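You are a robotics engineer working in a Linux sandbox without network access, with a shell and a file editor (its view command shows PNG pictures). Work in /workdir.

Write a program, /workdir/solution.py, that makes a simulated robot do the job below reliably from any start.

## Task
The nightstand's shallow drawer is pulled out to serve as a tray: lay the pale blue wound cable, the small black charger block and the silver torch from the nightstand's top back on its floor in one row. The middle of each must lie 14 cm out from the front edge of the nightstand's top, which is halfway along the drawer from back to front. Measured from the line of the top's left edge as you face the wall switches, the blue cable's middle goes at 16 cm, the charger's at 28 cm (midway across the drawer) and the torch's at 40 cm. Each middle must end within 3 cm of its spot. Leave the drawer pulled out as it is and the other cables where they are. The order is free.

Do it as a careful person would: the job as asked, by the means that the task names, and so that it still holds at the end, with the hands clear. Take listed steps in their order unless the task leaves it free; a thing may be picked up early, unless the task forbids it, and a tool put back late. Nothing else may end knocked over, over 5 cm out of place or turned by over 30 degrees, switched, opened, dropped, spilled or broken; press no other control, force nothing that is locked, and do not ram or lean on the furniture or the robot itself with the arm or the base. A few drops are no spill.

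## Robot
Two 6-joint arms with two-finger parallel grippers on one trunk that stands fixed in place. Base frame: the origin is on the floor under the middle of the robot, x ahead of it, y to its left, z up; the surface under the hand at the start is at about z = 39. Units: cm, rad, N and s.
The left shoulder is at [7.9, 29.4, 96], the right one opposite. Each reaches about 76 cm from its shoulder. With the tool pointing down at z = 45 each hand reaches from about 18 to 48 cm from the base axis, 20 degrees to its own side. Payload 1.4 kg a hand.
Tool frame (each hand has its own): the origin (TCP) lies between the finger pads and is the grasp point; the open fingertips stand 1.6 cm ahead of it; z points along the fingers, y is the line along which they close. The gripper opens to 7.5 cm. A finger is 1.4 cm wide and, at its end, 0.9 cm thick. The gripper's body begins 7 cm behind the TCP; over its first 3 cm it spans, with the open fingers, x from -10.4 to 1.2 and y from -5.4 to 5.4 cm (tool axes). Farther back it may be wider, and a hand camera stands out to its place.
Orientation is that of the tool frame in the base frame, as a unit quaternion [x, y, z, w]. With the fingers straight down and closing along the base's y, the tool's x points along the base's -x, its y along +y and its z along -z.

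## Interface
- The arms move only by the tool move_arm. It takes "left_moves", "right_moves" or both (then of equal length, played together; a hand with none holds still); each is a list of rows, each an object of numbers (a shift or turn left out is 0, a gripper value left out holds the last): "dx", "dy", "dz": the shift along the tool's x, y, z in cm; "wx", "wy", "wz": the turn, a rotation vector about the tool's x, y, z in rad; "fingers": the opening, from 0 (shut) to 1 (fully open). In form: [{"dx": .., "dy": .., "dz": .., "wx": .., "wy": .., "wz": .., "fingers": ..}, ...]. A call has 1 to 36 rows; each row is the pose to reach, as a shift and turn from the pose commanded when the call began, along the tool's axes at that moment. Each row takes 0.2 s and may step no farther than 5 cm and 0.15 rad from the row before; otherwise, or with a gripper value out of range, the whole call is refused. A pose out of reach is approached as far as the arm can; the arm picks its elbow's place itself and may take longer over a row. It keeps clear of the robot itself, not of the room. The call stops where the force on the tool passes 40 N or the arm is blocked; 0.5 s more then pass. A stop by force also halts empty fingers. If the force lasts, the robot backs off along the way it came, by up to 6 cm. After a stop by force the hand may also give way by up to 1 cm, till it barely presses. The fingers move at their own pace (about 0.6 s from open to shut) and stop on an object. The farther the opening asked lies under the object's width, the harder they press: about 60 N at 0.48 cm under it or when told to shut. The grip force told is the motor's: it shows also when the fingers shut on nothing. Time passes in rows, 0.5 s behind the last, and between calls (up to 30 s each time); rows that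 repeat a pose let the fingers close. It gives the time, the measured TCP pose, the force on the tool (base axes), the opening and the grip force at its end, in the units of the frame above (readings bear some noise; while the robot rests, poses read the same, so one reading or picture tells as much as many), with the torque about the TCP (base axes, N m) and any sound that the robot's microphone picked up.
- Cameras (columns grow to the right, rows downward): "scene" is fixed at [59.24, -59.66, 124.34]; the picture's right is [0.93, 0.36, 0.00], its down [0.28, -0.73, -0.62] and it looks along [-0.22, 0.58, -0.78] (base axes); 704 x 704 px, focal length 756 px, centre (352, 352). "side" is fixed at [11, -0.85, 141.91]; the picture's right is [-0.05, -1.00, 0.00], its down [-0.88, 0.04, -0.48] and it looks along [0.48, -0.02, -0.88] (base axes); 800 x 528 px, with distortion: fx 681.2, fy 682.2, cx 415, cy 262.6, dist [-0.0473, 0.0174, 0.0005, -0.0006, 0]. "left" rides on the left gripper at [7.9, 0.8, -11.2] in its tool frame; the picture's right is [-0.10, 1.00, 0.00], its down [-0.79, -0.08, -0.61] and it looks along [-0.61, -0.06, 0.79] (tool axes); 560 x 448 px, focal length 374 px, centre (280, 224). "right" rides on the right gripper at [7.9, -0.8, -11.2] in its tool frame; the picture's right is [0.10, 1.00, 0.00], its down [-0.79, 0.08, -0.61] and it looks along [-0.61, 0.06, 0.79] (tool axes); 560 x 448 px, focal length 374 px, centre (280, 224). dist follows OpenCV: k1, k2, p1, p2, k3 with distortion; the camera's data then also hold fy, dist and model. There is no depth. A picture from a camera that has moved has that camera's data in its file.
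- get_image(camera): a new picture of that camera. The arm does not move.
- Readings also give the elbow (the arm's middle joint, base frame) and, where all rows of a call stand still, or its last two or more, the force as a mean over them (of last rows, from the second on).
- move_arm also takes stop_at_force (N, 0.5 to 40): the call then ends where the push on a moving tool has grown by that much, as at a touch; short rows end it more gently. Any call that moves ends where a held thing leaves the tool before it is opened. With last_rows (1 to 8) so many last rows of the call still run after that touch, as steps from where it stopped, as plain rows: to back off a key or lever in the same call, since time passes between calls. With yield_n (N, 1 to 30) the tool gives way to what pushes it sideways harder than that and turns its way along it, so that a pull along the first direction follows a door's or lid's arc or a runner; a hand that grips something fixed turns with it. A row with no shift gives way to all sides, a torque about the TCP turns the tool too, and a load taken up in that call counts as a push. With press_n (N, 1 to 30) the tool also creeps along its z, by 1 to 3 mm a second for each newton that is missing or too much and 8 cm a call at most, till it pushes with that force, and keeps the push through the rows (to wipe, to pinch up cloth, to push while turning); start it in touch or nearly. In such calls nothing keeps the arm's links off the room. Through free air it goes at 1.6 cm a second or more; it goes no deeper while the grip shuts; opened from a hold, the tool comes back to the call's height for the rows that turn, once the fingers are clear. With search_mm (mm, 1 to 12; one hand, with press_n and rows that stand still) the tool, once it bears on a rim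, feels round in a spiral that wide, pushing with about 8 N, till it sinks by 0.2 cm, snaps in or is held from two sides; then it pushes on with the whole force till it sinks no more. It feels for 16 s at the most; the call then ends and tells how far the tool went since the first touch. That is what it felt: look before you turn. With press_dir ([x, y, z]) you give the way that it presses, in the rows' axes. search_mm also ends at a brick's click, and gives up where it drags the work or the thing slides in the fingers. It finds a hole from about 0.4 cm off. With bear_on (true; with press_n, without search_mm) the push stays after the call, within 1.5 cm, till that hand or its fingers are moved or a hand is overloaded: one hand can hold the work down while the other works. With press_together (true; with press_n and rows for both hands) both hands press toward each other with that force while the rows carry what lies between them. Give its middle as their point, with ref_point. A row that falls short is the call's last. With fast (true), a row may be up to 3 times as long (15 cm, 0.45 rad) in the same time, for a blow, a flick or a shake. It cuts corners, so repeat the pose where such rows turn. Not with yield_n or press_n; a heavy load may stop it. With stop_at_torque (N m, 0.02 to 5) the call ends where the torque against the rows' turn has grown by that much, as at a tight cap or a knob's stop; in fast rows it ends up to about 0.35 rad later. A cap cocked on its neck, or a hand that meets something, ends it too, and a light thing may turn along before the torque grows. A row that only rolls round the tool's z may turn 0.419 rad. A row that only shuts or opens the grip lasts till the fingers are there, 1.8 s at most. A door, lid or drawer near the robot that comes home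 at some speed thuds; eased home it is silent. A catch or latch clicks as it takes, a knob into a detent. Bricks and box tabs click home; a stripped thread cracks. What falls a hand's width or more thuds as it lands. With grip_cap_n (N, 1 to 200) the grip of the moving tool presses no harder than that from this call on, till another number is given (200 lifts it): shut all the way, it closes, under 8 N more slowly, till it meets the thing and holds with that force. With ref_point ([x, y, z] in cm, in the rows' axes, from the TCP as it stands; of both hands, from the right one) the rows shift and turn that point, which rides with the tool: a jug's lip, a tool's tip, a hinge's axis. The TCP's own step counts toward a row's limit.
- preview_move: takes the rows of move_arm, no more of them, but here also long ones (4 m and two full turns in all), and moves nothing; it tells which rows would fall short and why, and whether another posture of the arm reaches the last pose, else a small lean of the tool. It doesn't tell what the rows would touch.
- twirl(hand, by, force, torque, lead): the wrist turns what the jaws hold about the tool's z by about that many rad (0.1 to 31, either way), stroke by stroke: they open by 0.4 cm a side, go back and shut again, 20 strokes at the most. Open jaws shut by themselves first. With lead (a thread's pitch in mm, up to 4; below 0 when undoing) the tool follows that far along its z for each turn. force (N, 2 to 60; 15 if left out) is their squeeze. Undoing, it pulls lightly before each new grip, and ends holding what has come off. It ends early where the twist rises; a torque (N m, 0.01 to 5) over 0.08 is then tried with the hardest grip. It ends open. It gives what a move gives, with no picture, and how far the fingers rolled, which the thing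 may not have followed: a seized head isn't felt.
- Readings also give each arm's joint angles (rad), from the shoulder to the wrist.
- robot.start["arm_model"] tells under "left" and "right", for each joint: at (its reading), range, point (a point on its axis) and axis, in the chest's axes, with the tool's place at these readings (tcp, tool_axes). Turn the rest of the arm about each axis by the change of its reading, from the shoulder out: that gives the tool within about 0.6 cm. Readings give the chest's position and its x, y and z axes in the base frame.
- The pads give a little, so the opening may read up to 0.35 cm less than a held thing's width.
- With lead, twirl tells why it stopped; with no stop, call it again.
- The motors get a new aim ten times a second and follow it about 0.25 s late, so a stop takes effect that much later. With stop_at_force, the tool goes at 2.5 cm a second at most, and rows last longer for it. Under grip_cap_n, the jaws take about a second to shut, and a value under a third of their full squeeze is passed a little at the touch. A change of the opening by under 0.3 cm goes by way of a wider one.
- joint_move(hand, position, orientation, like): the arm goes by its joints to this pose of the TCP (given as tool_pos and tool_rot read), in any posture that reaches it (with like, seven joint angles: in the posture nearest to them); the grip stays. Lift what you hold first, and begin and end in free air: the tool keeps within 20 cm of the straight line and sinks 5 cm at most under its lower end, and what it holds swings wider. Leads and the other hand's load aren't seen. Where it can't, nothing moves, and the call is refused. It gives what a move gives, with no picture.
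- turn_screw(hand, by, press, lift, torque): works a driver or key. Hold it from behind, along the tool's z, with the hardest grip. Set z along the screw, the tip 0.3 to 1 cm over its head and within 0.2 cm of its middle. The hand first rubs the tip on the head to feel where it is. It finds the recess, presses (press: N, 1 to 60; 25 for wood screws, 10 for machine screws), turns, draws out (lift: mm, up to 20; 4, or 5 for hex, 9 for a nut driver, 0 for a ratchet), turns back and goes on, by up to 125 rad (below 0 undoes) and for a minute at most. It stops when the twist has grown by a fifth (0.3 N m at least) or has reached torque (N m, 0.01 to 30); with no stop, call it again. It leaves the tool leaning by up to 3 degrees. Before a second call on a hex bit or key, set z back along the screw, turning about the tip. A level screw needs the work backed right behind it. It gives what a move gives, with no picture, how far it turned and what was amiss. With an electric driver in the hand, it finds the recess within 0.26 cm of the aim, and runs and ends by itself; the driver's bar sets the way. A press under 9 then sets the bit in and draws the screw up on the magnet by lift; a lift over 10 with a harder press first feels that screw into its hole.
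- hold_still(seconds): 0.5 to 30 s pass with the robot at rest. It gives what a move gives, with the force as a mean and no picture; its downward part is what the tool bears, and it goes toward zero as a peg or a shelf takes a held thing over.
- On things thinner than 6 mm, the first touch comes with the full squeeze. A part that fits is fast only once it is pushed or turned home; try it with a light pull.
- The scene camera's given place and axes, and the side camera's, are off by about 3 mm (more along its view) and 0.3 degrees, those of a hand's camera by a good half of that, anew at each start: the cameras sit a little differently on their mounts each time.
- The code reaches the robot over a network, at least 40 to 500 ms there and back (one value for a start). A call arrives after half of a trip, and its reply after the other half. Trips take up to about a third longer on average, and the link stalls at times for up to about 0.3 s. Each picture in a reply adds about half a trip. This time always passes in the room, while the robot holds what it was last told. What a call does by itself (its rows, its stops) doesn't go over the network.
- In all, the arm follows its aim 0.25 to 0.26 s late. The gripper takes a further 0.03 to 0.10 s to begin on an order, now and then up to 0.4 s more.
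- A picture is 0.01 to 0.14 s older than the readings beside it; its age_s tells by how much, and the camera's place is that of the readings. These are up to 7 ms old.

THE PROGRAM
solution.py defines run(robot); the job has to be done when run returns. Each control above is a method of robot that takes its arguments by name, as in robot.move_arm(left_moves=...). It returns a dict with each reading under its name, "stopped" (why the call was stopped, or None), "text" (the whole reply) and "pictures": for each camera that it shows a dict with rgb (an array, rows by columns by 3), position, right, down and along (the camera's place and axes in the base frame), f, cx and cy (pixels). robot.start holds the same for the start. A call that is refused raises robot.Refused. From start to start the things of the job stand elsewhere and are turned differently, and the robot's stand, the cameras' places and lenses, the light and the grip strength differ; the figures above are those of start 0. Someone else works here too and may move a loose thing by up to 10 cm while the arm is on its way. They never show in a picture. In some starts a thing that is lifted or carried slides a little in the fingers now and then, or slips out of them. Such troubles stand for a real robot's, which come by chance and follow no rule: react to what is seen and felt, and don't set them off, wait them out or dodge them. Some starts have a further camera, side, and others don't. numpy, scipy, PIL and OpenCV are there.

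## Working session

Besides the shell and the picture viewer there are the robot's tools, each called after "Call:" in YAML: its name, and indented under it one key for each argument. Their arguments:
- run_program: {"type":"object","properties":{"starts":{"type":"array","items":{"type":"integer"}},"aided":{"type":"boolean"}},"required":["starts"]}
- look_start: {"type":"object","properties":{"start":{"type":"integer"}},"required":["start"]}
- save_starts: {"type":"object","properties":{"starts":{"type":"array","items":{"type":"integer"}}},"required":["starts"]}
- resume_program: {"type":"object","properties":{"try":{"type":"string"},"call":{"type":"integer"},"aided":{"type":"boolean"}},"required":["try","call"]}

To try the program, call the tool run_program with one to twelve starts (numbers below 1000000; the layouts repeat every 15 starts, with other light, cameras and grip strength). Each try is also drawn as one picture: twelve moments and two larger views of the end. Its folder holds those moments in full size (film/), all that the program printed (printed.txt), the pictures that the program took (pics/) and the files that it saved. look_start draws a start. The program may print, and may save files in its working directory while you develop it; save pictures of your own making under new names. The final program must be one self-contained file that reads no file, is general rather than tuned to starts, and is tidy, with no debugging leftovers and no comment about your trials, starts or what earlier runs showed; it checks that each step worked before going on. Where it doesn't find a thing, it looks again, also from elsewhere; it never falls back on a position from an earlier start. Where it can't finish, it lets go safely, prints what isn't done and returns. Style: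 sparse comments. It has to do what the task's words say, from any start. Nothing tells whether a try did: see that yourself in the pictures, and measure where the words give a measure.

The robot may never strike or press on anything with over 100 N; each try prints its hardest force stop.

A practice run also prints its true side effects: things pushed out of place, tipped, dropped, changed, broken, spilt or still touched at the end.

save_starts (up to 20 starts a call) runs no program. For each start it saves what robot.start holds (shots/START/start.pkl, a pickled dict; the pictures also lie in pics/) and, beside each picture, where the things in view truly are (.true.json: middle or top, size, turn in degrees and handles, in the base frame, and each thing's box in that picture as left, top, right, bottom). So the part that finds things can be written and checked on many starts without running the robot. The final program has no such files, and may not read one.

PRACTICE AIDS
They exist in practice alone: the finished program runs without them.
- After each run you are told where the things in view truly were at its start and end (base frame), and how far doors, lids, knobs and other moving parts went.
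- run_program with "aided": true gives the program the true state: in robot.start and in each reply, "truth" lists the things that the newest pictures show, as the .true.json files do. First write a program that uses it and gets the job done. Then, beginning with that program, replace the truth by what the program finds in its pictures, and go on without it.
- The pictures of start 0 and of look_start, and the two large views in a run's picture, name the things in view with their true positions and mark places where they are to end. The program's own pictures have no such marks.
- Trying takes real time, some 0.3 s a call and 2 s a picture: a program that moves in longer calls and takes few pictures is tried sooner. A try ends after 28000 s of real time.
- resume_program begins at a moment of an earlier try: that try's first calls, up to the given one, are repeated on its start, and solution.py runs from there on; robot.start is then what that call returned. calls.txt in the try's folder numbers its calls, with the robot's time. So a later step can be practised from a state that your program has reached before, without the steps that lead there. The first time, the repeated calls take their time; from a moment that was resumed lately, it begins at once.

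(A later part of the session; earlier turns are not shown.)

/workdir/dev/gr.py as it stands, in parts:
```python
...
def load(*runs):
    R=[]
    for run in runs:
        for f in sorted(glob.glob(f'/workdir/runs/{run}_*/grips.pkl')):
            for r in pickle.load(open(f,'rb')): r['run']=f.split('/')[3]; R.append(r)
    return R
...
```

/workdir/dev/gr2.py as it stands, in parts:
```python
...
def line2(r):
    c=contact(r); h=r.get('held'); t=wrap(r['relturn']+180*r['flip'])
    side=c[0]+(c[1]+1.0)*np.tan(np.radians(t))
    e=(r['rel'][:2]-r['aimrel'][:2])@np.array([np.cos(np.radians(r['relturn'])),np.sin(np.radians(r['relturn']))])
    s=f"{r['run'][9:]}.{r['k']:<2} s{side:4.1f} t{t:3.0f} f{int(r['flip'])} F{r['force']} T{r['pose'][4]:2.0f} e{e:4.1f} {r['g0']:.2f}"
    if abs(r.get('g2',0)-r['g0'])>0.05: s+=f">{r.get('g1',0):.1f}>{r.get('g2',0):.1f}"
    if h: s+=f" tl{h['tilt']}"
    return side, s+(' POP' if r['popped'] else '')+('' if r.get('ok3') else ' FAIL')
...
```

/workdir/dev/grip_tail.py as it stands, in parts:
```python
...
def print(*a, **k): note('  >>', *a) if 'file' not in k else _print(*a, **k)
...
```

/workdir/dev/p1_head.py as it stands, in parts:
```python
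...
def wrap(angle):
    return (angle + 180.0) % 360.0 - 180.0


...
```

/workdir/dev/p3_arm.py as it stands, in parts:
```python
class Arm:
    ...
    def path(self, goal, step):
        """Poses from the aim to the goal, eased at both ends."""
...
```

```bash
cd /workdir/dev; cat p2_see.py
```

```text
WOODWORK = [block(*TOP, 20.0, TOP_Z), block(*PANEL, 37.8, PANEL_Z), block(*LEFT_SIDE, 38.0, SIDE_Z),
            block(*RIGHT_SIDE, 38.0, SIDE_Z), block(*FLOOR, 38.0, FLOOR_Z), block(43.0, 45.0, -42.7, 28.7, 20.0, 124.0)]
DRAWER_MOUTH = np.array([(x, y, z) for x, z in ((FLOOR[0], PANEL_Z), (FLOOR[1], SIDE_Z)) for y in FLOOR[2:]])
FINGER = np.vstack([block(-0.8, 0.8, -0.15, 0.95, 0.0, 1.8), block(-10.4, 1.3, -0.15, 2.3, -7.0, -5.0)])
PALM = block(-10.4, 1.6, -5.6, 5.6, -10.0, -6.6)
LEAST_MATCH = {"torch": 0.6, "cable": 0.45, "charger": 0.6}
PRONGS = np.array([[(x, y, 1.15) for x in (1.8, 2.1, 2.4, 2.7) for y in (-0.7, -0.55, 0.55, 0.7)]])


def ramp(values, low, high):
    return np.clip((values - low) / (high - low), 0, 1)


def blurred(image, sigma):
    return cv2.GaussianBlur(image, (0, 0), sigma)


def grown(mask, radius):
    size = 2 * round(radius) + 1
    return cv2.dilate(mask.astype(np.uint8), cv2.getStructuringElement(cv2.MORPH_ELLIPSE, (size, size)))


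def filled(outlines, shape):
    mask = np.zeros(shape, np.uint8)
    for outline in outlines:
        cv2.fillConvexPoly(mask, np.rint(outline * 16).astype(np.int32), 1, cv2.LINE_8, 4)
    return mask


def climb(score, start, steps):
    """The highest score near start, and the parameters that give it."""
    simplex = start + np.vstack([np.zeros(len(start)), np.diag(steps)])
    best = optimize.minimize(lambda p: -score(p), start, method="Nelder-Mead",
                             options=dict(initial_simplex=simplex, xatol=0.05, fatol=np.inf, maxfev=200))
    return -best.fun, best.x


def highest(results):
    return max(results, key=lambda result: result[0])


def peaks(scores, count, spacing):
    found = np.argwhere(scores == ndimage.maximum_filter(scores, spacing))
    return found[np.argsort(-scores[tuple(found.T)])[:count]]


def surface(stand, height):
    """The map's cells as points at that height over the top and the drawer's floor."""
    return stand.to_base(np.dstack([MAP, np.where(ON_TOP, TOP_Z, FLOOR_Z) + height]))


class View:
    """A picture with its camera, and how much each pixel looks like wood or like one of the things."""

    def __init__(self, picture, arm=None):
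        self.position = np.array(picture["position"], float)
        self.axes = np.array([picture[key] for key in ("right", "down", "along")], float)
        self.focal = np.array([picture["f"], picture.get("fy", picture["f"])])
        self.centre = np.array([picture["cx"], picture["cy"]]) - 0.5
        self.distortion = picture.get("dist", [0.0] * 5)
        red, green, blue = cv2.split(np.log(blurred(picture["rgb"].astype(np.float32), 0.7) + 6))
        plain = red - green <= max(0.25, np.percentile(red - green, 10))
        redness = red - green - np.median((red - green)[plain])
        self.wood = ramp(redness, 0.17, 0.35)
        wooden = self.wood >= self.wood.max()
        tint = blue - red - np.median((blue - red)[plain])
        bluish = ramp(tint, 0.09, 0.2)
        light = green - np.median(red[wooden])
        shade = np.minimum(ndimage.uniform_filter((red - np.median(red[wooden])) * wooden, 41)
                           / (ndimage.uniform_filter(wooden * 1.0, 41) + 0.01), 0).astype(np.float32)
        self.looks = {"cable": (1 - self.wood) * bluish,
                      "torch": (1 - self.wood) * (1 - bluish) * ramp(light - shade, -0.25, 0.15),
                      "charger": (1 - self.wood) * (1 - bluish) * ramp(light - 2 * tint, 0.3, 0.0)}
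        self.free = np.ones_like(self.wood)
        self.pivot, self.play, self.slack = self.position, 0.4, 0.25
        if arm:
            finger = FINGER + (0, arm.gap / 2, 0)
            parts = [rotation(arm.pose).apply(part) + arm.pose[:3] for part in (finger, finger * (1, -1, 1), PALM)]
            self.free -= self.silhouette(parts)
            self.pivot, self.play, self.slack = arm.pose[:3], 3.0, 0.75
            mirrored = redness / max(np.median(redness[wooden]), 0.5)  # from near, the torch's flanks mirror the wood
            self.looks["torch"] = ramp(mirrored, 0.75, 0.45) * (1 - bluish) * ramp(light - shade, -0.5, -0.1)
        self.shows = {TOP_Z: self.free, FLOOR_Z: self.free}

    def project(self, points):
        p = (points - self.position) @ self.axes.T
        depth = np.maximum(p[..., 2], 0.5)
        x, y = p[..., 0] / depth, p[..., 1] / depth
        k1, k2, p1, p2, k3 = self.distortion
        r = np.minimum(x * x + y * y, 1.2)
        gain = 1 + r * (k1 + r * (k2 + r * k3))
        bent = [x * gain + 2 * p1 * x * y + p2 * (r + 2 * x * x), y * gain + p1 * (r + 2 * y * y) + 2 * p2 * x * y]
        return np.clip(np.stack(bent, -1) * self.focal + self.centre, -30000, 30000).astype(np.float32)

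    def scale(self, point):
        return self.focal[0] / max((point - self.position) @ self.axes[2], 8.0)

    def sample(self, image, points, corner=(0, 0)):
        return cv2.remap(image, self.project(points) - np.float32(corner), None, cv2.INTER_LINEAR)

    def outlines(self, parts):
        return [cv2.convexHull(self.project(part))[:, 0] for part in parts]

    def silhouette(self, parts):
        return filled(self.outlines(parts), self.wood.shape)

    def woodwork(self, stand):
        return self.silhouette([stand.to_base(part) for part in WOODWORK])

    def edges(self, sigma):
        """Weights that add up highest over a silhouette that covers the wood and runs along its rim."""
        around = blurred(self.wood * self.free, sigma) / (blurred(self.free, sigma) + 1e-3)
        return ((self.wood - around) / sigma + 0.03 * (around > 0.95)) * self.free

    def align(self, stand, marks=None):
        """Turns the camera within its play till it sees the nightstand, and the marks on it, where they are."""
        position, axes = self.position, self.axes

        def fit(angles, edges):
            turn = Rotation.from_rotvec(angles @ axes, degrees=True)
            self.position, self.axes = self.pivot + turn.apply(position - self.pivot), turn.apply(axes)
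            score = (edges[0] * self.woodwork(stand)).sum() - 4 * (angles @ angles) / self.play**2
            if marks is not None and len(marks):
                score -= self.sample(edges[0], marks[None]).sum() * (CELL * self.scale(marks.mean(0))) ** 2
            return score

        grid = np.linspace(-2, 2, 9) * self.play
        _, best = search(fit, [self], grid, grid, 3 + 2 * self.play)
        fit(best, [self.wood])
        top = self.silhouette([stand.to_base(WOODWORK[0])])
        mouth = self.silhouette([stand.to_base(DRAWER_MOUTH)])
        lid = self.silhouette([stand.to_base(block(*TOP, TOP_Z, TOP_Z))])
        self.shows = {TOP_Z: self.free * (top | self.woodwork(stand)), FLOOR_Z: self.free * (mouth > lid)}
        return self

    def mapped(self, image, stand, height):
        """The image laid onto the map, with zero where the surface is out of sight."""
        points = surface(stand, height)
        on_top, on_floor = (self.sample(image * self.shows[z], points) for z in (TOP_Z, FLOOR_Z))
        return on_top * within(MAP, TOP) + on_floor * within(MAP, FLOOR)

    def match(self, name, place, shown, close_up=False):
        """Up to 1 where, of the pixels shown, the thing's silhouette has its colour and the rim round it has not."""
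        outlines = self.outlines([place.to_base(part) for part in SHAPES[name]])
        rim = max(round(0.8 * self.scale(place.to_base([0, 0, 1]))), 2)
        corners = np.vstack(outlines)
        low = np.maximum(corners.min(0).astype(int) - rim, 0)
        high = np.minimum(corners.max(0).astype(int) + rim + 2, self.wood.shape[::-1])
        if (high <= low).any():
            return 0.0
        window = np.s_[low[1]:high[1], low[0]:high[0]]
        shown, look = shown[window], self.looks[name][window]
        body = filled([outline - low for outline in outlines], shown.shape)
        inside, around = body * shown, (cv2.blur(body * 255, (2 * rim + 1,) * 2) * (1 - body)) * shown
        whole = max(body.sum(), 1 if close_up else 0.7 * sum(map(cv2.contourArea, outlines)))
        contrast = (inside * look).sum() / (inside.sum() + 1) - (around * look).sum() / (around.sum() + 1)
        if name == "charger":
            contrast += 0.1 * self.sample(1 - self.wood[window], place.to_base(PRONGS), low).mean()
        return max(contrast, 0.0) * min(1.3 * inside.sum() / whole, 1.0)


def search(fit, views, xs, ys, sigma):
    """The three parameters at which fit(parameters, edges of the views) is highest: first on a grid, then finely."""
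    coarse, fine = ([view.edges(s) for view in views] for s in (sigma, 3))
    scores = np.array([[fit(np.array([x, y, 0.0]), coarse) for y in ys] for x in xs])
    steps = np.full(3, xs[1] - xs[0])
    results = []
    for i, j in peaks(scores, 3, 3):
        _, rough = climb(lambda p: fit(p, coarse), np.array([xs[i], ys[j], 0.0]), steps)
        results.append(climb(lambda p: fit(p, fine), rough, steps / 3))
    return highest(results)


def fit_stand(views, xs, ys):
    def fit(p, edges):
        return sum((edge * view.woodwork(Frame(p[:2], p[2]))).sum() for view, edge in zip(views, edges))

    return search(fit, views, xs, ys, 8)[1]


def find_stand(fixed, moving):
    """Where the nightstand stands: roughly by all views together, then by each fixed camera. None if unseen."""
    rough = fit_stand(fixed + moving, np.arange(38, 67, 1.5), np.arange(-15, 15.5, 1.5))
    near = np.linspace(-3, 3, 5)
    fits = [fit_stand([view], rough[0] + near, rough[1] + near) for view in fixed]
    mean = np.mean([p for p in fits if np.linalg.norm((p - rough)[:2]) < 5] or [rough], axis=0)
    stand = Frame(mean[:2], mean[2])
    seen = any(((view.wood - 0.3) * view.woodwork(stand)).sum() > 0 for view in fixed + moving)
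    return stand if seen else None


def candidates(view, stand, name):
    """The likeliest places of the thing, by its footprint against the view laid onto the top and onto the floor."""
    yaws, kernels, found = np.arange(0, 180, 15), [], []
    for yaw in yaws:
        parts = [turned(part[:, :2], yaw)[:, ::-1].astype(np.float32) / CELL + 42 for part in SHAPES[name]]
        body = filled([cv2.convexHull(part)[:, 0] for part in parts], (85, 85))
        rim = grown(body, 5) - grown(body, 2)
        kernels.append(body / body.sum() - rim / rim.sum())
    for level, ground in ((TOP_Z, TOP), (FLOOR_Z, WHOLE_FLOOR)):
        points = stand.to_base(np.dstack([MAP, np.full(ON_TOP.shape, level + 1.3)]))
        look = view.sample(view.looks[name] * view.shows[level], points) * within(MAP, ground)
        scores = [cv2.filter2D(look, -1, kernel, borderType=cv2.BORDER_CONSTANT) for kernel in kernels]
        best, which = np.max(scores, 0), np.argmax(scores, 0)
        found += [(best[i, j], Frame(stand.to_base(MAP[i, j]), stand.yaw + yaws[which[i, j]], level))
                  for i, j in peaks(best, 2, 25)]
    return [place for score, place in sorted(found, key=lambda guess: -guess[0])[:2] if score > 0.2]


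def half_turns(name, place, step):
    """The place, and the same turned on the spot by that step again and again."""
    pivot = np.vstack(SHAPES[name])[:, :2].mean(0)
    return [Frame(place.to_base(pivot) - turned(pivot, place.yaw + turn), place.yaw + turn, place.z)
            for turn in range(0, 360, step)]


def find_thing(views, stand, name, least_match, others, likely_yaw):
    """Where the thing lies, or None if no view shows it well enough. Others is a map of what else is in the drawer."""
    def matches(place):
        return [view.match(name, place, view.shows[place.z]) for view in views]

    def evidence(place):
        return np.sort(matches(place)) - 0.15 * others[cells(stand.from_base(place.xy))]

    def fitted(start):
        score, p = climb(lambda p: sum(matches(Frame(p[:2], 10 * p[2], start.z))),
                         np.r_[start.xy, start.yaw / 10], [0.6, 0.6, 1.0])
        return score, Frame(p[:2], wrap(10 * p[2]), start.z)

    def merit(score, place):
        if place.z == TOP_Z:  # at the top's edge, only the flank that stands out past the wood tells head from tail
            score = (score + sum(view.match(name, place, view.free) for view in views)) / 2
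        return score + 0.03 * len(views) * (likely_yaw is not None and abs(wrap(place.yaw - likely_yaw)) < 45)

    guesses = [guess for view in views for guess in candidates(view, stand, name)]
    fits = [fitted(start) for guess in guesses for start in half_turns(name, guess, 90 if name == "charger" else 180)]
    if not fits:
        return None
    best = max((place for _, place in fits), key=lambda place: evidence(place)[-2:].sum())
    _, best = highest((merit(score, place), place) for score, place in fits
                      if place.z == best.z and np.linalg.norm(place.xy - best.xy) < 3)
    return best if evidence(best)[-1] > least_match else None


def sight(view, name, place, least_match):
    """Where a hand's camera sees the thing that is expected at the place, or None if it is not near there."""
    def shifted(p):
        return Frame(place.xy + p[:2], place.yaw + 10 * p[2], place.z + p[3])

    def score(p):
        doubt = (p[:2] @ p[:2]) / 1.5**2 + (p[2] / 2) ** 2 + (p[3] / 0.7) ** 2
        return view.match(name, shifted(p), view.free, close_up=True) - 0.012 * doubt

    grid = [np.array([x, y, 0, 0]) for x in np.arange(-3, 3.1, 1.5) for y in np.arange(-3, 3.1, 1.5)]
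    value, best = climb(score, max(grid, key=score), [0.6, 0.6, 0.8, 0.4])
    return shifted(best) if value > least_match else None


def clutter(views, stand, name=None, place=None):
    """The map's cells that no view shows to be bare wood, leaving out the thing named."""
    taken = np.zeros(ON_TOP.shape, bool)
    for height in (0.3, 1.4):
        layer = within(MAP, TOP, 0.8) | within(MAP, FLOOR, 0.8)
        ground = layer.copy()
        for view in views:
            bare = view.wood
            if name:
                own = view.silhouette([place.to_base(part) for part in SHAPES[name]])
                bare = np.maximum(bare, grown(own, (0.8 + view.slack) * view.scale(place.to_base([0, 0, 1]))))
            layer &= grown(ground & (view.mapped(bare, stand, height) < 0.5), view.slack / CELL) > 0
        taken |= layer
    return taken


def landmarks(views, stand):
    """Points on the small loose things that the views show."""
    taken = clutter(views, stand)
    wide = grown(grown(~taken, 3.0 / CELL) == 0, 4.0 / CELL) > 0
    inner = within(MAP, TOP, 3.0) | within(MAP, FLOOR, 3.0)
    return surface(stand, 0.9)[taken & inner & ~wide]
```

```bash
cd /workdir/dev; cat p3_arm.py p4_job.py; cat gr.py gr2.py grip_tail.py mkgrip.sh
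```

```text
class Arm:
    """One arm. Its aim is the pose last commanded, its pose the one read."""

    def __init__(self, robot, hand):
        self.robot, self.hand = robot, hand
        self.note(robot.start)
        self.aim = self.pose.copy()
        self.parked = False

    def note(self, reply):
        turn = Rotation.from_quat(reply[f"{self.hand}_tool_rot"]) * FINGERS_DOWN.inv()
        self.pose = np.r_[reply[f"{self.hand}_tool_pos"], turn.as_euler("ZYX", degrees=True) * (1, -1, 1)]
        self.gap, self.grip = reply[f"{self.hand}_finger_gap"], reply[f"{self.hand}_finger_force"]
        self.joints = reply[f"{self.hand}_joint angles"]

    def command(self, control, goal, **arguments):
        """Gives the robot a call that takes this arm to the goal; false if it did not get there."""
        try:
            reply = control(**arguments)
        except self.robot.Refused as refusal:
            print(f"A move of the {self.hand} arm was refused: {refusal}")
            return False
        self.note(reply)
        short = "out of reach" in reply["text"] and (np.abs(wrap(self.pose - goal)) > (1, 1, 1.5, 3, 3, 3)).any()
        if reply["stopped"] or short:
            print(f"The {self.hand} arm was stopped: {reply['stopped'] or 'out of reach'}")
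            self.aim = self.pose.copy()
            self.note(self.robot.hold_still(seconds=1.0))  # the fingers may still be closing
            return False
        self.aim = goal.copy()
        return True

    def path(self, goal, step):
        """Poses from the aim to the goal, eased at both ends."""
        for count in itertools.count(2):
            t = np.linspace(0, 1, count + 1)
            poses = between(self.hand, self.aim, goal, t - 0.6 * np.sin(2 * np.pi * t) / (2 * np.pi))
            turns = (rotation(poses[:-1]).inv() * rotation(poses[1:])).magnitude()
            if np.linalg.norm(np.diff(poses[:, :3], axis=0), axis=1).max() <= step and turns.max() <= 0.11:
                return poses[1:]

    def follow(self, poses, gaps, **options):
        """Sends the poses as rows; false if the robot stopped on the way."""
        self.parked = False
        for first in range(0, len(poses), 22):
            part = poses[first:first + 22]
            back = rotation(self.aim).inv()
            steps = np.c_[back.apply(part[:, :3] - self.aim[:3]), (back * rotation(part)).as_rotvec()]
            rows = [dict(zip(("dx", "dy", "dz", "wx", "wy", "wz"), step.tolist())) for step in steps]
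            for row, gap in zip(rows, gaps[first:]):
                row["fingers"] = float(np.clip(gap / FULL_GAP, 0, 1))
            if not self.command(self.robot.move_arm, part[-1], **{f"{self.hand}_moves": rows}, **options):
                return False
        return True

    def move(self, goal, step=4.5, gap=None):
        poses = self.path(goal, step)
        return self.follow(poses, [] if gap is None else [gap] * len(poses))

    def touch_down(self, goal):
        """Comes down on the goal in small steps till the hand stops sinking, and eases off.

        Gives the height of the touch over the goal, or None if the arm was stopped.
        """
        height, sinking = self.pose[2] - goal[2], False
        while height > -1.3 and self.joints[1] < SHOULDER_STOP:
            step = 0.7 if height > 2.2 else 0.33
            target = raised(self.aim, -step)
            if height > 2.0:
                target[:2] += np.clip(0.7 * (goal[:2] - self.pose[:2]), -0.7, 0.7)
            if not self.move(target, 0.5):
                return None
            sunk = height - (self.pose[2] - goal[2])
            height -= max(sunk, 0)
            if sunk < 0.4 * step and (sinking and height < 1.3 or self.pose[2] - self.aim[2] > TOUCH_LAG):
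                break
            sinking = sinking or sunk > 0.6 * step
        self.rise(goal[2] + height + 0.1)
        return height

    def set_gap(self, gap, lift, **options):
        shares = np.minimum(np.arange(1, 9) / 6, 1)
        poses = np.array([raised(self.aim, lift * share) for share in shares])
        return self.follow(poses, self.gap + (gap - self.gap) * shares, **options)

    def shut(self, force):
        """Keeps the fingertips near the ground as they close; true if they have taken a proper hold."""
        lift = tip_depth(self.aim, THINNEST_GRIP) - tip_depth(self.aim, self.gap) - 0.3
        self.set_gap(0, lift, grip_cap_n=force)
        return self.holding and THINNEST_GRIP < self.gap < THICKEST_GRIP

    def let_go(self, gap):
        """Takes the fingertips off the ground as they open."""
        self.set_gap(gap, 0.8)

    @property
    def holding(self):
        return self.gap > 0.5 and self.grip > 4  # a stop may halt empty fingers half open

    def rise(self, z, step=3.0):
        return self.aim[2] >= z or self.move(raised(self.aim, z - self.aim[2]), step)

    def lift(self, z):
        """Lifts the load till it reads that height, a little at first; false if it gives way in the fingers."""
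        gap = self.gap
        for height in (min(self.aim[2] + 3.5, z + 1), z + 1):
            if not self.rise(height, 1.5) or abs(self.gap - gap) > 0.3:
                return False
        return self.pose[2] > z - 0.3 or self.rise(self.aim[2] + z - self.pose[2], 1.5)

    def set_down(self, goal):
        """Takes the load over the goal at its present height and lowers it till it rests."""
        height = self.aim[2] - goal[2]
        return (self.move(raised(goal, height), 1.0 if height < CLOSE else 2.5)
                and self.move(raised(goal, min(height, CLOSE + 1)), 2.0) and self.touch_down(goal) is not None)

    def station(self, bearing):
        bearing *= 1 if self.hand == "left" else -1
        return np.r_[ARM_AXIS[self.hand] + turned([32.0, 0.0], bearing), STATION_Z, bearing, 0.0, 0.0]

    def swing(self, bearing):
        """Goes by the joints, which also makes the aim known again after a stop."""
        goal = self.station(bearing)
        arrived = self.command(self.robot.joint_move, goal, hand=self.hand, position=goal[:3].tolist(),
                               orientation=rotation(goal).as_quat().tolist(), like=list(self.joints))
        self.parked = arrived and bearing == ASIDE
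        return arrived

    def park(self):
        """Swings the open hand out of the fixed cameras' sight."""
        if not self.parked:
            self.rise(self.aim[2] + 3 if self.aim[2] < TRAVEL_Z else 0, 1.5)
            self.rise(TRAVEL_Z)
            self.move(self.station(AHEAD), gap=FULL_GAP)
            self.swing(ASIDE)

    def go_over(self, pose, gap):
        if not (self.swing(AHEAD) if self.parked else self.rise(TRAVEL_Z)):
            return False
        high = raised(pose, max(TRAVEL_Z - pose[2], 1.0))
        return self.move(high, gap=gap) and self.move(pose, 3.0)


class Job:
    def __init__(self, robot):
        self.robot = robot
        self.arms = {hand: Arm(robot, hand) for hand in HANDS}
        self.cameras = [camera for camera in ("scene", "side") if camera in robot.start["pictures"]]
        self.stand = None
        self.others = None
        self.views = []
        self.places = dict.fromkeys(FROM_LEFT)
        self.yaws = dict.fromkeys(FROM_LEFT)
        self.doubted = {}
        self.laid = dict.fromkeys(FROM_LEFT, False)  # set down by the hand, rather than dropped or slid
        self.failed = {name: [] for name in FROM_LEFT}
        self.moves = dict.fromkeys(FROM_LEFT, 0)

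    def view(self, camera):
        return View(self.robot.get_image(camera=camera)["pictures"][camera], self.arms.get(camera))

    def overviews(self, arm):
        """The drawer and the top, seen from above by the hand's camera."""
        arm.swing(AHEAD)
        y = 14.0 if arm.hand == "left" else -14.0
        views = [self.view(arm.hand) for tilt in (-10, 18) if arm.move(np.array([35.0, y, 87.0, 0, tilt, 0]))]
        arm.park()
        return views

    def survey(self, thorough):
        """Finds the nightstand and the things with the fixed cameras and, if thorough, with the hands' too."""
        for arm in self.arms.values():
            arm.park()
        fixed = [self.view(camera) for camera in self.cameras]
        moving = [view for arm in self.arms.values() for view in self.overviews(arm)] if thorough else []
        self.stand = self.stand or find_stand(fixed, moving)
        if not self.stand:
            return
        self.views = [view.align(self.stand) for view in fixed]
        marks = landmarks(self.views, self.stand)
        self.views += [view.align(self.stand, marks) for view in moving]
        if self.others is None:
            self.others = clutter(self.views, self.stand) & ~ON_TOP
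        for name, least in LEAST_MATCH.items():
            least -= 0.1 * thorough
            self.places[name] = find_thing(self.views, self.stand, name, least, self.others, self.yaws[name])

    def miss(self, name):
        """How far the thing lies from its spot, if it is seen on the drawer's floor."""
        place = self.places[name]
        return np.linalg.norm(place.xy - spot(self.stand, name)) if place and place.z == FLOOR_Z else np.inf

    def todo(self):
        return [name for name, moves in self.moves.items()
                if not self.laid[name] or self.miss(name) > min(GOOD_ENOUGH + 0.2 * moves, SURELY_WITHIN)]

    def approach(self, name, place, grasp, leeway, least_match):
        """Brings the open hand round the thing by its camera; gives the pose that it came down on, or None."""
        arm, seen = self.arms[grasp.hand], place
        point = place.from_base(grasp.pose[:2])
        trust = (0.5, 1.0) if name == "torch" else (1.0, 1.0)  # seen end on, the torch's length tells little
        clear, heights = arm.go_over(raised(grasp.pose, HOVER), FULL_GAP), [CLOSE + 1, CLOSE]
        while clear and heights:
            seen = sight(self.view(arm.hand), name, Frame(seen.xy, seen.yaw, place.z), least_match)
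            offset = seen and trust * (place.from_base(seen.to_base(point)) - point)
            if seen is None or np.linalg.norm(offset) > leeway or abs(wrap(seen.yaw - place.yaw)) > 25:
                print(f"The {name} does not lie as the survey showed.")
                return None
            pose = reachable(arm.hand, grasp.pose + np.r_[turned(offset, place.yaw), 0, 0, 0, 0])
            clear = (arm.move(raised(pose, arm.aim[2] - pose[2]), 1.0, grasp.gap)
                     and arm.move(raised(pose, heights.pop(0)), 1.0))
        touch = arm.touch_down(pose) if clear else None
        if touch is None or touch > 1.8:
            print(f"The hand met something above the {name}.")
            self.failed[name].append(grasp.pose)
            return None
        return pose

    def transfer(self, move):
        """Carries out the move; false if the thing was not taken up."""
        name, grasp, release = move.name, move.grasp, move.release
        arm, place = self.arms[grasp.hand], self.places[name]
        # A large offset or a poor match may mean that the thing was moved, so it calls for a second survey.
        confirmed = name in self.doubted and np.linalg.norm(self.doubted[name] - place.xy) < 1.0
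        self.doubted[name] = place.xy
        leeway, least_match = (5.0, 0.4) if confirmed else (2.8, 0.57)
        pose = self.approach(name, place, grasp, leeway, least_match)
        if pose is None:
            self.failed[name] += [grasp.pose] * int(confirmed)
            return False
        # The arm's own error, as seen at the grasp, turns with it round its axis.
        swing = twist(arm.hand, pose) - pose[3] - twist(arm.hand, release) + release[3]
        shift = turned(pose[:2] - grasp.pose[:2], swing)
        release = reachable(arm.hand, release + np.r_[shift, 0, 0, pose[4] - grasp.pose[4], 0])
        z = move.height if grasp.lifts else arm.pose[2]
        del self.doubted[name]
        self.laid[name], self.yaws[name] = False, None
        taken = arm.shut(GRIP_FORCE[name]) and arm.lift(z)
        if not taken:
            print(f"The fingers got no firm hold of the {name}.")
            self.failed[name].append(grasp.pose)
            if arm.holding and arm.pose[2] > pose[2] + 1.5:
                arm.set_down(pose)
        elif arm.set_down(release) and arm.holding:
            self.moves[name] += 1
            self.laid[name], self.yaws[name] = grasp.lifts, move.final_yaw
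        elif arm.holding:
            print(f"The way is blocked: the {name} goes back.")
            if not (arm.lift(z) and arm.set_down(pose)) and arm.holding:
                arm.touch_down(raised(arm.aim, FLOOR_Z - arm.aim[2]))
        arm.let_go(grasp.gap)
        return taken

    def drag(self, move):
        """Slides the thing with the shut fingertips on its back; false if they did not come to bear on it."""
        name, arm, place = move.name, self.arms[move.grasp.hand], self.places[move.name]
        self.failed[name].append(move.grasp.pose)
        self.laid[name], self.yaws[name] = False, None
        if not arm.go_over(raised(move.release, HOVER), 0):
            return False
        seen = sight(self.view(arm.hand), name, place, 0.4) or place
        shift = np.r_[(seen.xy - place.xy).clip(-1.5, 1.5), 0, 0, 0, 0]
        start, end = (reachable(arm.hand, pose + shift) for pose in (move.grasp.pose, move.release))
        there = arm.move(raised(end, CLOSE), 2.0) and arm.move(raised(start, CLOSE), 1.0)
        touch = arm.touch_down(start) if there else None
        bearing = touch is not None and abs(touch) < 1.2 and arm.move(raised(arm.aim, -DRAG_PRESS), 0.5)
        # The hand leaves on the level in any case, as it may be under the top.
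        return arm.move(raised(end, arm.aim[2] - end[2]), 0.7) and bearing

    def next_move(self, names):
        """The torch goes first, as it needs room in the drawer; then whichever is easier to take."""
        moves = [plan(Room(self.stand, clutter(self.views, self.stand, name, place)), name, place, self.failed[name])
                 for name, place in self.places.items() if place and name in names]
        first = "torch" if len(self.failed["torch"]) < 3 else None
        return min(filter(None, moves), key=lambda move: (move.name != first, move.cost), default=None)

    def work(self):
        failures = 0
        for _ in range(ROUNDS):
            thorough = failures > 1 or len(self.cameras) < 2
            self.survey(thorough)
            todo = self.todo()
            if not todo:
                return
            move = self.next_move(["torch"] if "torch" in todo and not thorough else todo)
            if move:
                carry_out = self.transfer if move.grasp.gap else self.drag
                failures = 0 if carry_out(move) else failures + 1
            else:
                failures += 2
            if failures > 7:
                break
        self.survey(True)


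def run(robot):
    job = Job(robot)
    job.work()
    for name in FROM_LEFT:
        if not job.places[name]:
            print(f"Not done: the {name} was not found.")
        elif job.miss(name) == np.inf:
            print(f"Not done: the {name} still lies on the top.")
        elif not job.laid[name]:
            print(f"Not done: the {name} fell or slid to {job.miss(name):.1f} cm from its spot and was not laid anew.")
        else:
            verdict = "Done" if job.miss(name) <= SURELY_WITHIN else "Not done"
            print(f"{verdict}: the {name} lies {job.miss(name):.1f} cm from its spot.")
import pickle,glob,sys,numpy as np
def load(*runs):
    R=[]
    for run in runs:
        for f in sorted(glob.glob(f'/workdir/runs/{run}_*/grips.pkl')):
            for r in pickle.load(open(f,'rb')): r['run']=f.split('/')[3]; R.append(r)
    return R
def wrap(a): return (a+180)%360-180
def line(r):
    h=r.get('held'); b=r['before']
    s=f"{r['run'][4:].replace('start','')}.{r['k']:<2} x{r['x']:4.1f} t{r['turn']:3.0f} f{int(r['flip'])} d{r['dip']} F{r['force']:<2} T{r['pose'][4]:2.0f} tc{r['touch']:4.1f} g{r['g0']:.2f}"
    s+=f" {r.get('g1',0):.2f} {r.get('g2',0):.2f} "
    if h: s+=f"tl{h['tilt']:2} dz{h['centre'][2]-r['level']-0.9-(r['p2'][2]-r['p0'][2]):4.1f}"
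    return s+('' if r.get('ok3') else ' FAIL')
if __name__=='__main__':
    for r in sorted(load(*sys.argv[1:]),key=lambda r:r['x']): print(line(r))
from gr import *
def contact(r, key='rel'):
    rel=r[key]; T=np.radians(r['at'][4] if key=='rel' else r['pose'][4]); a=np.radians(r['relturn'])
    return rel[:2]+(rel[2]-1.0)*np.tan(T)*np.array([np.cos(a),np.sin(a)])
def line2(r):
    c=contact(r); h=r.get('held'); t=wrap(r['relturn']+180*r['flip'])
    side=c[0]+(c[1]+1.0)*np.tan(np.radians(t))
    e=(r['rel'][:2]-r['aimrel'][:2])@np.array([np.cos(np.radians(r['relturn'])),np.sin(np.radians(r['relturn']))])
    s=f"{r['run'][9:]}.{r['k']:<2} s{side:4.1f} t{t:3.0f} f{int(r['flip'])} F{r['force']} T{r['pose'][4]:2.0f} e{e:4.1f} {r['g0']:.2f}"
    if abs(r.get('g2',0)-r['g0'])>0.05: s+=f">{r.get('g1',0):.1f}>{r.get('g2',0):.1f}"
    if h: s+=f" tl{h['tilt']}"
    return side, s+(' POP' if r['popped'] else '')+('' if r.get('ok3') else ' FAIL')
if __name__=='__main__':
    L=[s for _,s in sorted(line2(r) for r in load(*sys.argv[1:]))]
    print('\n'.join(L))

# practice harness: many grips of the cable with varied parameters
def fixed_sight(view, place):
    def shifted(p): return Frame(place.xy + p[:2], place.yaw + 10 * p[2], place.z)
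    def score(p): return view.match('cable', shifted(p), view.free, close_up=True)
    grid = [np.array([x, y, 0]) for x in (-1, 0, 1) for y in (-1, 0, 1)]
    value, best = climb(score, max(grid, key=score), [0.4, 0.4, 0.6])
    return value, shifted(best)
STD = list(GRIPS['cable'])
def run(robot):
    robot.start['pictures'] = dict.fromkeys(['scene', 'side'])
    job = Job(robot); job.survey(False); arm = job.arms['left']; stand = job.stand
    m = job.next_move(['charger'])
    if m: job.transfer(m); job.survey(False)
    place = job.places['cable']; room = Room(stand, clutter(job.views, stand, 'cable', place))
    rng = np.random.default_rng(int(abs(robot.start['left_tool_pos'][0] * 1e3 + stand.xy[0] * 1e5 + stand.xy[1] * 1e6)) + SEED)
    out, home = [], stand.to_base([min(7.0, 61 - stand.xy[0]), 17.0])
    def look():
        r = robot.get_image(camera='left'); t = truth_things(r).get('cable')
        if t: TR['cable'] = t
        return t, r['pictures']['left']
    def crop(pic): return pic['rgb'][20:320:2, 130:430:2].copy()
    try:
        for k in range(TRIALS):
            LOG.clear()
            t = TR['cable']; p = tplace('cable')
            if t['tilt'] > 60 or not within(stand.from_base(p.xy), (-26, 20, -20, 26)): break
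            place = Frame(p.xy + rng.normal(0, 0.2, 2), p.yaw + rng.normal(0, 3), p.z)
            gs = []
            for attempt in range(25):
                v = variant(rng); GRIPS['cable'] = [(*v['grip'][:3], 0)]
                gs = [g for g in grasps(room, 'cable', place, []) if g.hand == 'left' and g.cost < 14]
                if gs: break
            if not gs: break
            flips = {abs(wrap(g.pose[3] - place.yaw)) > 90: g for g in gs[::-1]}
            grasp = max(flips.values(), key=lambda g: g.pose[4] + rng.normal(10, 15))
            rec = dict(v, flip=abs(wrap(grasp.pose[3] - place.yaw)) > 90, pose=grasp.pose, open=grasp.gap, before=t, level=place.z, k=k)
            pose = job.approach('cable', place, grasp, 5, 0.4)
            if pose is None: note('REJECT', v['turn'], rec['flip'], grasp.pose, reach_margin('left', grasp.pose[None]), arm.pose - grasp.pose)
            else:
                rec.update(touch=arm.pose[2] - pose[2], at=arm.pose.copy(), seen=LOG[-1]['seen'])
                tt, pic = look(); ground = arm.pose[2] - tip_depth(arm.pose, arm.gap)
                value, fr = fixed_sight(View(pic, arm), Frame(rec['seen'][0], rec['seen'][1], ground))
                rec.update(value=value, rel=fr.from_base(arm.pose[:3]), relturn=wrap(arm.pose[3] - fr.yaw), im0=crop(pic), aimrel=place.from_base(grasp.pose[:3]),
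                           pic=dict(pic, rgb=cv2.imencode('.jpg', pic['rgb'])[1]), atgap=arm.gap, t0=tt)
                ok = SHUT(arm, v, rec); rec.update(g0=arm.gap, p0=arm.pose.copy(), ok0=ok)
                ok = ok and arm.lift(place.z + 7.5); rec.update(g1=arm.gap, ok1=ok, f1=arm.grip)
                if ok:
                    ok = arm.move(reachable('left', arm.aim + (-3, 0, 0, 0, 0, 0)), 0.2) and arm.holding
                    tt, pic = look(); rec.update(g2=arm.gap, ok2=ok, held=tt, im=crop(pic), p2=arm.pose.copy())
                out.append(rec)
                if ok and arm.holding:
                    turns = rng.uniform(-180, 180, 60)
                    mids = (home if place.z == TOP_Z else spot(stand, 'cable')) + rng.uniform(-2, 2, (60, 2))
                    radial = np.degrees(np.arctan2(*(mids - ARM_AXIS['left']).T[::-1]))
                    c, rel = best_release(room, 'cable', grasp, place.z, mids, turns, -np.abs(turns) / 60 + rng.uniform(0, 5, 60))
                    rec['ok3'] = arm.set_down(reachable('left', rel + np.r_[pose[:2] - grasp.pose[:2], 0, 0, 0, 0]) if c < 1e3 else pose) and arm.holding
                    rec['g3'] = arm.gap
                elif arm.holding and arm.pose[2] > pose[2] + 1.5: arm.set_down(pose)
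                arm.let_go(grasp.gap)
            arm.rise(arm.aim[2] + 3, 1.5); arm.rise(TRAVEL_Z + 3)
            if not look()[0]:
                arm.park(); job.view('side'); job.view('scene')
            if out: out[-1].setdefault('after', TR['cable'])
        arm.park()
    finally:
        pickle.dump(out, open('grips.pkl', 'wb'))
        _print(len(out), 'trials', sum(bool(r.get('ok3')) for r in out), 'good')
def print(*a, **k): note('  >>', *a) if 'file' not in k else _print(*a, **k)
def SHUT(arm, v, rec):
    lift = tip_depth(arm.aim, THINNEST_GRIP) - tip_depth(arm.aim, arm.gap) - v.get('press', 0.3)
    rec['popped'] = not arm.set_gap(0, lift, grip_cap_n=v['force'])
    if rec['popped']:
        rec['popforce'] = (arm.gap, arm.robot.hold_still(seconds=0.5)['left_finger_force']); arm.set_gap(0, 0, grip_cap_n=v['force'])
    return arm.holding and THINNEST_GRIP < arm.gap < THICKEST_GRIP
#!/bin/bash
cd /workdir/dev; ./mk.sh dev; cat grip_tail.py >> ../solution.py; cat >> ../solution.py; python -m py_compile ../solution.py
```

```bash
cd /workdir/dev; ls ../runs | tail -40; cat > gr3.py <<'E'
from gr2 import *
R=load(*sys.argv[1:])
import collections
T=collections.defaultdict(lambda:[0,0,0])
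for r in R:
    t=wrap(r['relturn']+180*r['flip']); side,_=line2(r)
    if r['force']!=20 or not -2.3<side<1.2: continue
    tb=int(np.digitize(t,[-22,-8,8,22,38])); Tb=int(np.digitize(r['pose'][4],[14,26]))
    T[tb,Tb][0]+=1
    if not r.get('ok3'):
        T[tb,Tb][1 if not r.get('ok1') else 2]+=1
for tb,n in enumerate(['<-22','-22..-8','-8..8','8..22','22..38','>38']):
    print(f"{n:8}",*(f"{T[tb,Tb][0]:3} early{T[tb,Tb][1]:2} late{T[tb,Tb][2]:2} |" for Tb in range(3)))
E
python gr3.py 055 056 057 058 059 060 061 062; grep 'REJECT\|>>' ../runs/062_*/trace.txt | cut -c1-200
```

```text
052_start61208
052_start61213
053_start50015
053_start50017
053_start50020
053_start50022
053_start50024
054_start90000
054_start90001
054_start90002
054_start90003
054_start90004
054_start90005
054_start90006
054_start90007
054_start90008
054_start90009
054_start90010
054_start90011
055_start90008
056_start90008
057_start0
057_start11
057_start2
057_start8
058_start12
058_start13
058_start2
058_start8
059_start12
059_start13
059_start14
059_start2
059_start8
060_start14
061_start14
062_start50022
062_start61214
062_start90000
062_start90008
../runs/062_start50022/trace.txt:  >> The left arm was stopped: stopped in row 21 (left hand): the held thing left the tool; the commanded pose is now the measured one
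../runs/062_start50022/trace.txt:  >> The left arm was stopped: stopped in row 4 (left hand): the held thing left the tool; the commanded pose is now the measured one
../runs/062_start50022/trace.txt:  >> The left arm was stopped: stopped in row 8 (left hand): the held thing left the tool; the commanded pose is now the measured one
../runs/062_start50022/trace.txt:  >> The left arm was stopped: stopped in row 19 (left hand): the held thing left the tool; the commanded pose is now the measured one
../runs/062_start50022/trace.txt:  >> The left arm was stopped: stopped in row 4 (left hand): the held thing left the tool; the commanded pose is now the measured one
../runs/062_start50022/trace.txt:  >> The left arm was stopped: stopped in row 4 (left hand): the held thing left the tool; the commanded pose is now the measured one
../runs/062_start61214/trace.txt:  >> The left arm was stopped: stopped in row 4 (left hand): the held thing left the tool; the commanded pose is now the measured one
../runs/062_start61214/trace.txt:  >> The left arm was stopped: stopped in row 6 (left hand): the force on the tool passed its limit at 40 N (the readings are from after the stop); the commanded pose 
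../runs/062_start61214/trace.txt:  >> The left arm was stopped: stopped in row 8 (left hand): the held thing left the tool; the commanded pose is now the measured one
../runs/062_start61214/trace.txt:  >> The left arm was stopped: stopped in row 1 (left hand): the held thing left the tool; the commanded pose is now the measured one
../runs/062_start61214/trace.txt:  >> The left arm was stopped: stopped in row 5 (left hand): the held thing left the tool; the commanded pose is now the measured one
../runs/062_start90000/trace.txt:  >> The left arm was stopped: stopped in row 4 (left hand): the held thing left the tool; the commanded pose is now the measured one
../runs/062_start90000/trace.txt:  >> The left arm was stopped: stopped in row 4 (left hand): the held thing left the tool; the commanded pose is now the measured one
../runs/062_start90000/trace.txt:  >> The left arm was stopped: stopped in row 4 (left hand): the held thing left the tool; the commanded pose is now the measured oneTraceback (most recent call last):
  File "/workdir/dev/gr3.py", line 6, in <module>
    t=wrap(r['relturn']+180*r['flip']); side,_=line2(r)
           ~^^^^^^^^^^^
KeyError: 'relturn'
```

```bash
cd /workdir/dev; sed -i "s/^for r in R:/for r in R:\n    if 'relturn' not in r: continue/" gr3.py; python gr3.py 057 058 059 060 061 062; python - <<'E'
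import sys; sys.path.insert(0,'/workdir/dev')
from gr2 import *
for r in load('058','059','060','061','062'):
    if 'relturn' in r and r['force']==20 and not r.get('ok3'): print(r['run'][:3], line2(r)[1], 'touch %.2f'%r['touch'], 'ok0',r['ok0'],'ok1',r['ok1'], 'g3', r.get('g3'))
E
```

```text
<-22       4 early 0 late 0 |   6 early 4 late 0 |   3 early 2 late 0 |
-22..-8    4 early 0 late 0 |   6 early 1 late 1 |   3 early 0 late 0 |
-8..8      9 early 0 late 0 |   2 early 0 late 0 |   6 early 0 late 0 |
8..22      3 early 0 late 0 |   2 early 0 late 0 |   5 early 1 late 0 |
22..38     9 early 0 late 0 |   6 early 0 late 0 |   9 early 1 late 0 |
>38        8 early 1 late 0 |   7 early 1 late 0 |   4 early 1 late 1 |
059 14.0  s 2.3 t 29 f0 F20 T32 e 1.9 0.00 FAIL touch 1.37 ok0 False ok1 False g3 None
059 14.17 s-6.8 t-61 f1 F20 T40 e 1.2 0.00 FAIL touch 1.69 ok0 False ok1 False g3 None
062 50022.0  s-0.8 t 49 f1 F20 T28 e 0.1 2.56>2.6>0.0 tl10 FAIL touch 0.11 ok0 True ok1 True g3 None
062 50022.2  s 1.1 t 55 f0 F20 T 0 e 0.6 0.00 POP FAIL touch 0.62 ok0 False ok1 False g3 None
062 50022.3  s 0.5 t-28 f0 F20 T28 e 1.1 2.47>1.7>0.0 FAIL touch 0.26 ok0 True ok1 False g3 None
062 50022.5  s 0.1 t-12 f0 F20 T24 e 0.8 2.58>2.6>0.0 tl10 FAIL touch 0.17 ok0 True ok1 True g3 None
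062 50022.15 s-1.1 t-15 f0 F20 T20 e-0.2 2.36>0.0>0.0 FAIL touch -0.30 ok0 True ok1 False g3 None
062 50022.17 s 0.0 t-26 f0 F20 T24 e 0.6 2.20>0.0>0.0 FAIL touch 0.24 ok0 True ok1 False g3 None
062 61214.7  s-0.3 t-25 f0 F20 T36 e 0.5 1.91>0.0>0.0 FAIL touch 0.71 ok0 True ok1 False g3 None
062 61214.14 s-0.2 t 14 f0 F20 T36 e 0.9 0.00 POP FAIL touch 0.85 ok0 False ok1 False g3 None
062 61214.15 s-0.2 t 34 f0 F20 T36 e 0.6 0.00 POP FAIL touch 0.91 ok0 False ok1 False g3 None
062 90000.2  s-1.3 t-32 f1 F20 T20 e 0.1 2.62>0.0>0.0 FAIL touch -0.03 ok0 True ok1 False g3 None
062 90000.3  s-2.2 t 53 f1 F20 T28 e 1.0 2.21>1.8>0.0 FAIL touch 0.30 ok0 True ok1 False g3 None
062 90000.11 s-2.0 t 48 f1 F20 T20 e 0.7 2.29>1.8>0.0 FAIL touch 0.23 ok0 True ok1 False g3 None
062 90000.12 s-1.4 t-33 f1 F20 T16 e 0.1 2.73>0.0>0.0 FAIL touch 0.08 ok0 True ok1 False g3 None
062 90000.15 s-0.9 t-29 f1 F20 T20 e-0.2 2.63>0.0>0.0 FAIL touch -0.06 ok0 True ok1 False g3 None
```

```bash
cd /workdir/dev; cat tplan.py; cat dev_tail.py; cat tr.sh; grep -n 'cable' old/v4/p1_head.py
```

```text
from data import *
import build,time,cv2,sys; S=build.mod(); 
def footprint(stand, name, place):
    mask = np.zeros(S.ON_TOP.shape, np.uint8)
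    for part in S.SHAPES[name]:
        i, j = S.cells(stand.from_base(place.to_base(part)))
        cv2.fillConvexPoly(mask, cv2.convexHull(np.c_[j, i].astype(np.int32)), 1)
    return cv2.dilate(mask,np.ones((3,3),np.uint8)) > 0
def scene(i):
    T=named(lib.truth(i)); stand=tstand(S,T)
    other=np.zeros(S.ON_TOP.shape,bool)
    T['dark']=dict(centre=[*stand.to_base([-5.2,-17.9]),40.1],size=[10.2,3.5,2.2],yaw=-90)
    for n in ('white','dark','small plug','wide plug'):
        if n in T:
            t=T[n]; S.SHAPES['_']=[S.lump(0,0,t['size'][0]/2,t['size'][1]/2,0,1)]; other|=footprint(stand,'_',tplace(S,n,t)); del S.SHAPES['_']
    return stand,other,{n:tplace(S,n,T[n]) for n in S.SHAPES}
def solve(stand,other,P,name,out):
    for k in range(4):
        place=P[name]; m=other.copy()
        for n in P:
            if n!=name: m|=footprint(stand,n,P[n])
        room=S.Room(stand,m); p=S.plan(room,name,place,[])
        if p is None: out.append(f'{name[:5]} NO PLAN'); return False
        g,rel=p.grasp,p.release; turn=S.wrap(rel[3]-g.pose[3]); xy=rel[:2]-S.turned(g.pose[:2]-g.held.xy,turn)
        P[name]=S.Frame(xy,g.held.yaw+turn,52. if rel[2]>50 else 39.); off=xy-S.spot(stand,name)
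        out.append(f"{'DRAG ' if g.gap==0 else ''}{name[:3]} {g.hand[0]} h{g.pose[3]:.0f} t{g.pose[4]:.0f} l{g.pose[5]:.0f} sq{g.held.yaw-place.yaw:.0f} g{g.gap:.1f} c{g.cost:.0f}+{p.cost-g.cost:.0f} m{S.reach_margin(g.hand,rel[None])[0]:.1f} y{S.wrap(P[name].yaw):.0f} Z{p.height:.0f}"+(f" off{off.round()}" if np.linalg.norm(off)>1.2 else ''))
        if np.linalg.norm(off)<1.2: return True
    return False
if __name__=='__main__':
  for i in range(15):
    stand,other,P=scene(i); out=[]
    for name in ('torch','charger','cable'): solve(stand,other,P,name,out)
    print(i,stand.xy,' | '.join(out))


import pickle, time
np.set_printoptions(precision=1, suppress=True, linewidth=200)
LOG, TR, ST = [], {}, dict(pics=0)
def truth_things(reply):
    out = {}
    for t in reply.get('truth', []):
        n = t['name']
        if n == 'wound cable': n = {7.4: 'cable', 9.6: 'white', 10.2: 'dark'}.get(max(t['size']), 'other')
        if n == 'nightstand drawer': n = 'floor' if 'top' in t else 'drawer'
        out[n] = t
    return out
def tplace(name):
    t = TR.get(name)
    return t and Frame(np.array(t['centre'][:2]), t['yaw'] + (90 if name == 'charger' else 0), TOP_Z if t['centre'][2] > 48 else FLOOR_Z)
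def note(*a):
    with open('trace.txt', 'a') as f: print(*a, file=f)
def _view(self, camera):
    r = self.robot.get_image(camera=camera); TR.update(truth_things(r))
    LOG.append(dict(cam=camera, pic=r['pictures'][camera], truth=dict(TR), poses={h: a.pose.copy() for h, a in self.arms.items()}, gaps={h: a.gap for h, a in self.arms.items()}))
    return View(r['pictures'][camera], self.arms.get(camera))
Job.view = _view
def wrapf(owner, name, after):
    f = getattr(owner, name) if not isinstance(owner, dict) else owner[name]
    def g(*a, **k):
        r = f(*a, **k); after(r, *a, **k); return r
    if isinstance(owner, dict): owner[name] = g
    else: setattr(owner, name, g)
def a_survey(r, self, thorough):
    out = []
    for n in FROM_LEFT:
        p, t = self.places.get(n), tplace(n)
        out.append(f"{n[:5]} " + ("None" if p is None else f"{p.xy}{p.yaw:.0f} m{self.miss(n):.1f}" + (f" e{np.linalg.norm(p.xy - t.xy):.1f}/{wrap(p.yaw - t.yaw):.0f}" if t else "")))
    note(f"#{len(LOG)} survey{'T' if thorough else ''}", *out, 'D', [v for k, v in TR.get('drawer', {}).items() if k in ('slid', 'slid_to', 'travel', 'joint')] or TR.get('floor', {}).get('top'))
wrapf(Job, 'survey', a_survey)
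wrapf(globals(), 'plan', lambda r, room, name, place, failed: note('  plan', name, r and (r.grasp.hand[0], r.grasp.pose, round(r.grasp.gap, 1), r.release[:4], round(r.cost))))
def a_sight(r, view, name, place, least):
    t = tplace(name); LOG[-1].update(name=name, expect=(place.xy, place.yaw, place.z), seen=r and (r.xy, r.yaw, r.z))
    hd = LOG[-1]['poses'][LOG[-1]['cam']][3]
    note(f'  #{len(LOG)} sight', r and (turned(r.xy - place.xy, -hd), round(wrap(r.yaw - place.yaw)), round(r.z - place.z, 1)), 'vs truth', r and t and (turned(r.xy - t.xy, -hd), round(wrap(r.yaw - t.yaw))))
wrapf(globals(), 'sight', a_sight)
wrapf(Arm, 'touch_down', lambda r, self, goal: note('  touch', r and round(r, 2), (self.pose - goal)))
wrapf(Arm, 'set_gap', lambda r, self, gap, lift=0, **k: note('  gap', self.gap, self.pose - self.aim))
def a_follow(r, self, poses, gaps, **k):
    if self.gap < 4.6 and not len(gaps) and len(poses) > 3: note('   carry', round(self.gap, 2), 'z', round(self.pose[2]))
wrapf(Arm, 'follow', a_follow)
_print = print
def print(*a, file=None, **k):
    _print(*a, file=file, **k)
    if file is None: note('  >>', *a)
_run = run
def run(robot):
    robot.start['pictures'] = dict.fromkeys(['scene'] if NO_SIDE else ['scene', 'side'])
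    try: _run(robot)
    finally: pickle.dump(LOG, open('log.pkl', 'wb'))
def a_drag(r, self, move): note('  DRAG done', r, self.arms[move.grasp.hand].pose - self.arms[move.grasp.hand].aim)
wrapf(Job, 'drag', a_drag)
#!/bin/bash
sed 's/array//g; s/np.float64//g; s/ minf//g; s/  */ /g; s/\[ /[/g; s/ vs truth/ T/; s/[(),'"'"']//g; s/the commanded pose.*//; s/^\( gap [0-9.]*\).*/\1/; s/^\( touch [-0-9.]* \[[^ ]* [^ ]*\).*/\1]/' /workdir/runs/$1/trace.txt | awk '/^ (gap|touch|carry|#)/{printf "%s;", $0; next} {printf "\n%s", $0}' | cut -c1-420; echo
1:"""Lays the blue cable, the charger and the torch in a row in the nightstand's open drawer."""
28:FROM_LEFT = {"torch": 40.0, "cable": 16.0, "charger": 28.0}
103:    "cable": [lump(-1.9, 0.9, 1.7, 1.75, 0.0, 2.1), lump(2.1, 1.0, 1.75, 1.65, 0.0, 2.1),
114:    "cable": [((-0.5 - turn / 38, 0.4), turn, 4.2 + abs(turn) / 24, (turn / 18) ** 2) for turn in range(-45, 46, 9)]
119:LEANS = {"torch": range(-21, 22, 7), "cable": range(-8, 9, 4), "charger": range(-8, 9, 4)}
120:DIP = {"torch": 0, "cable": 4, "charger": 0}  # a lean that keeps a finger from riding over the cable's low plug
121:GRIP_FORCE = {"torch": 200, "cable": 20, "charger": 200}  # N
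```

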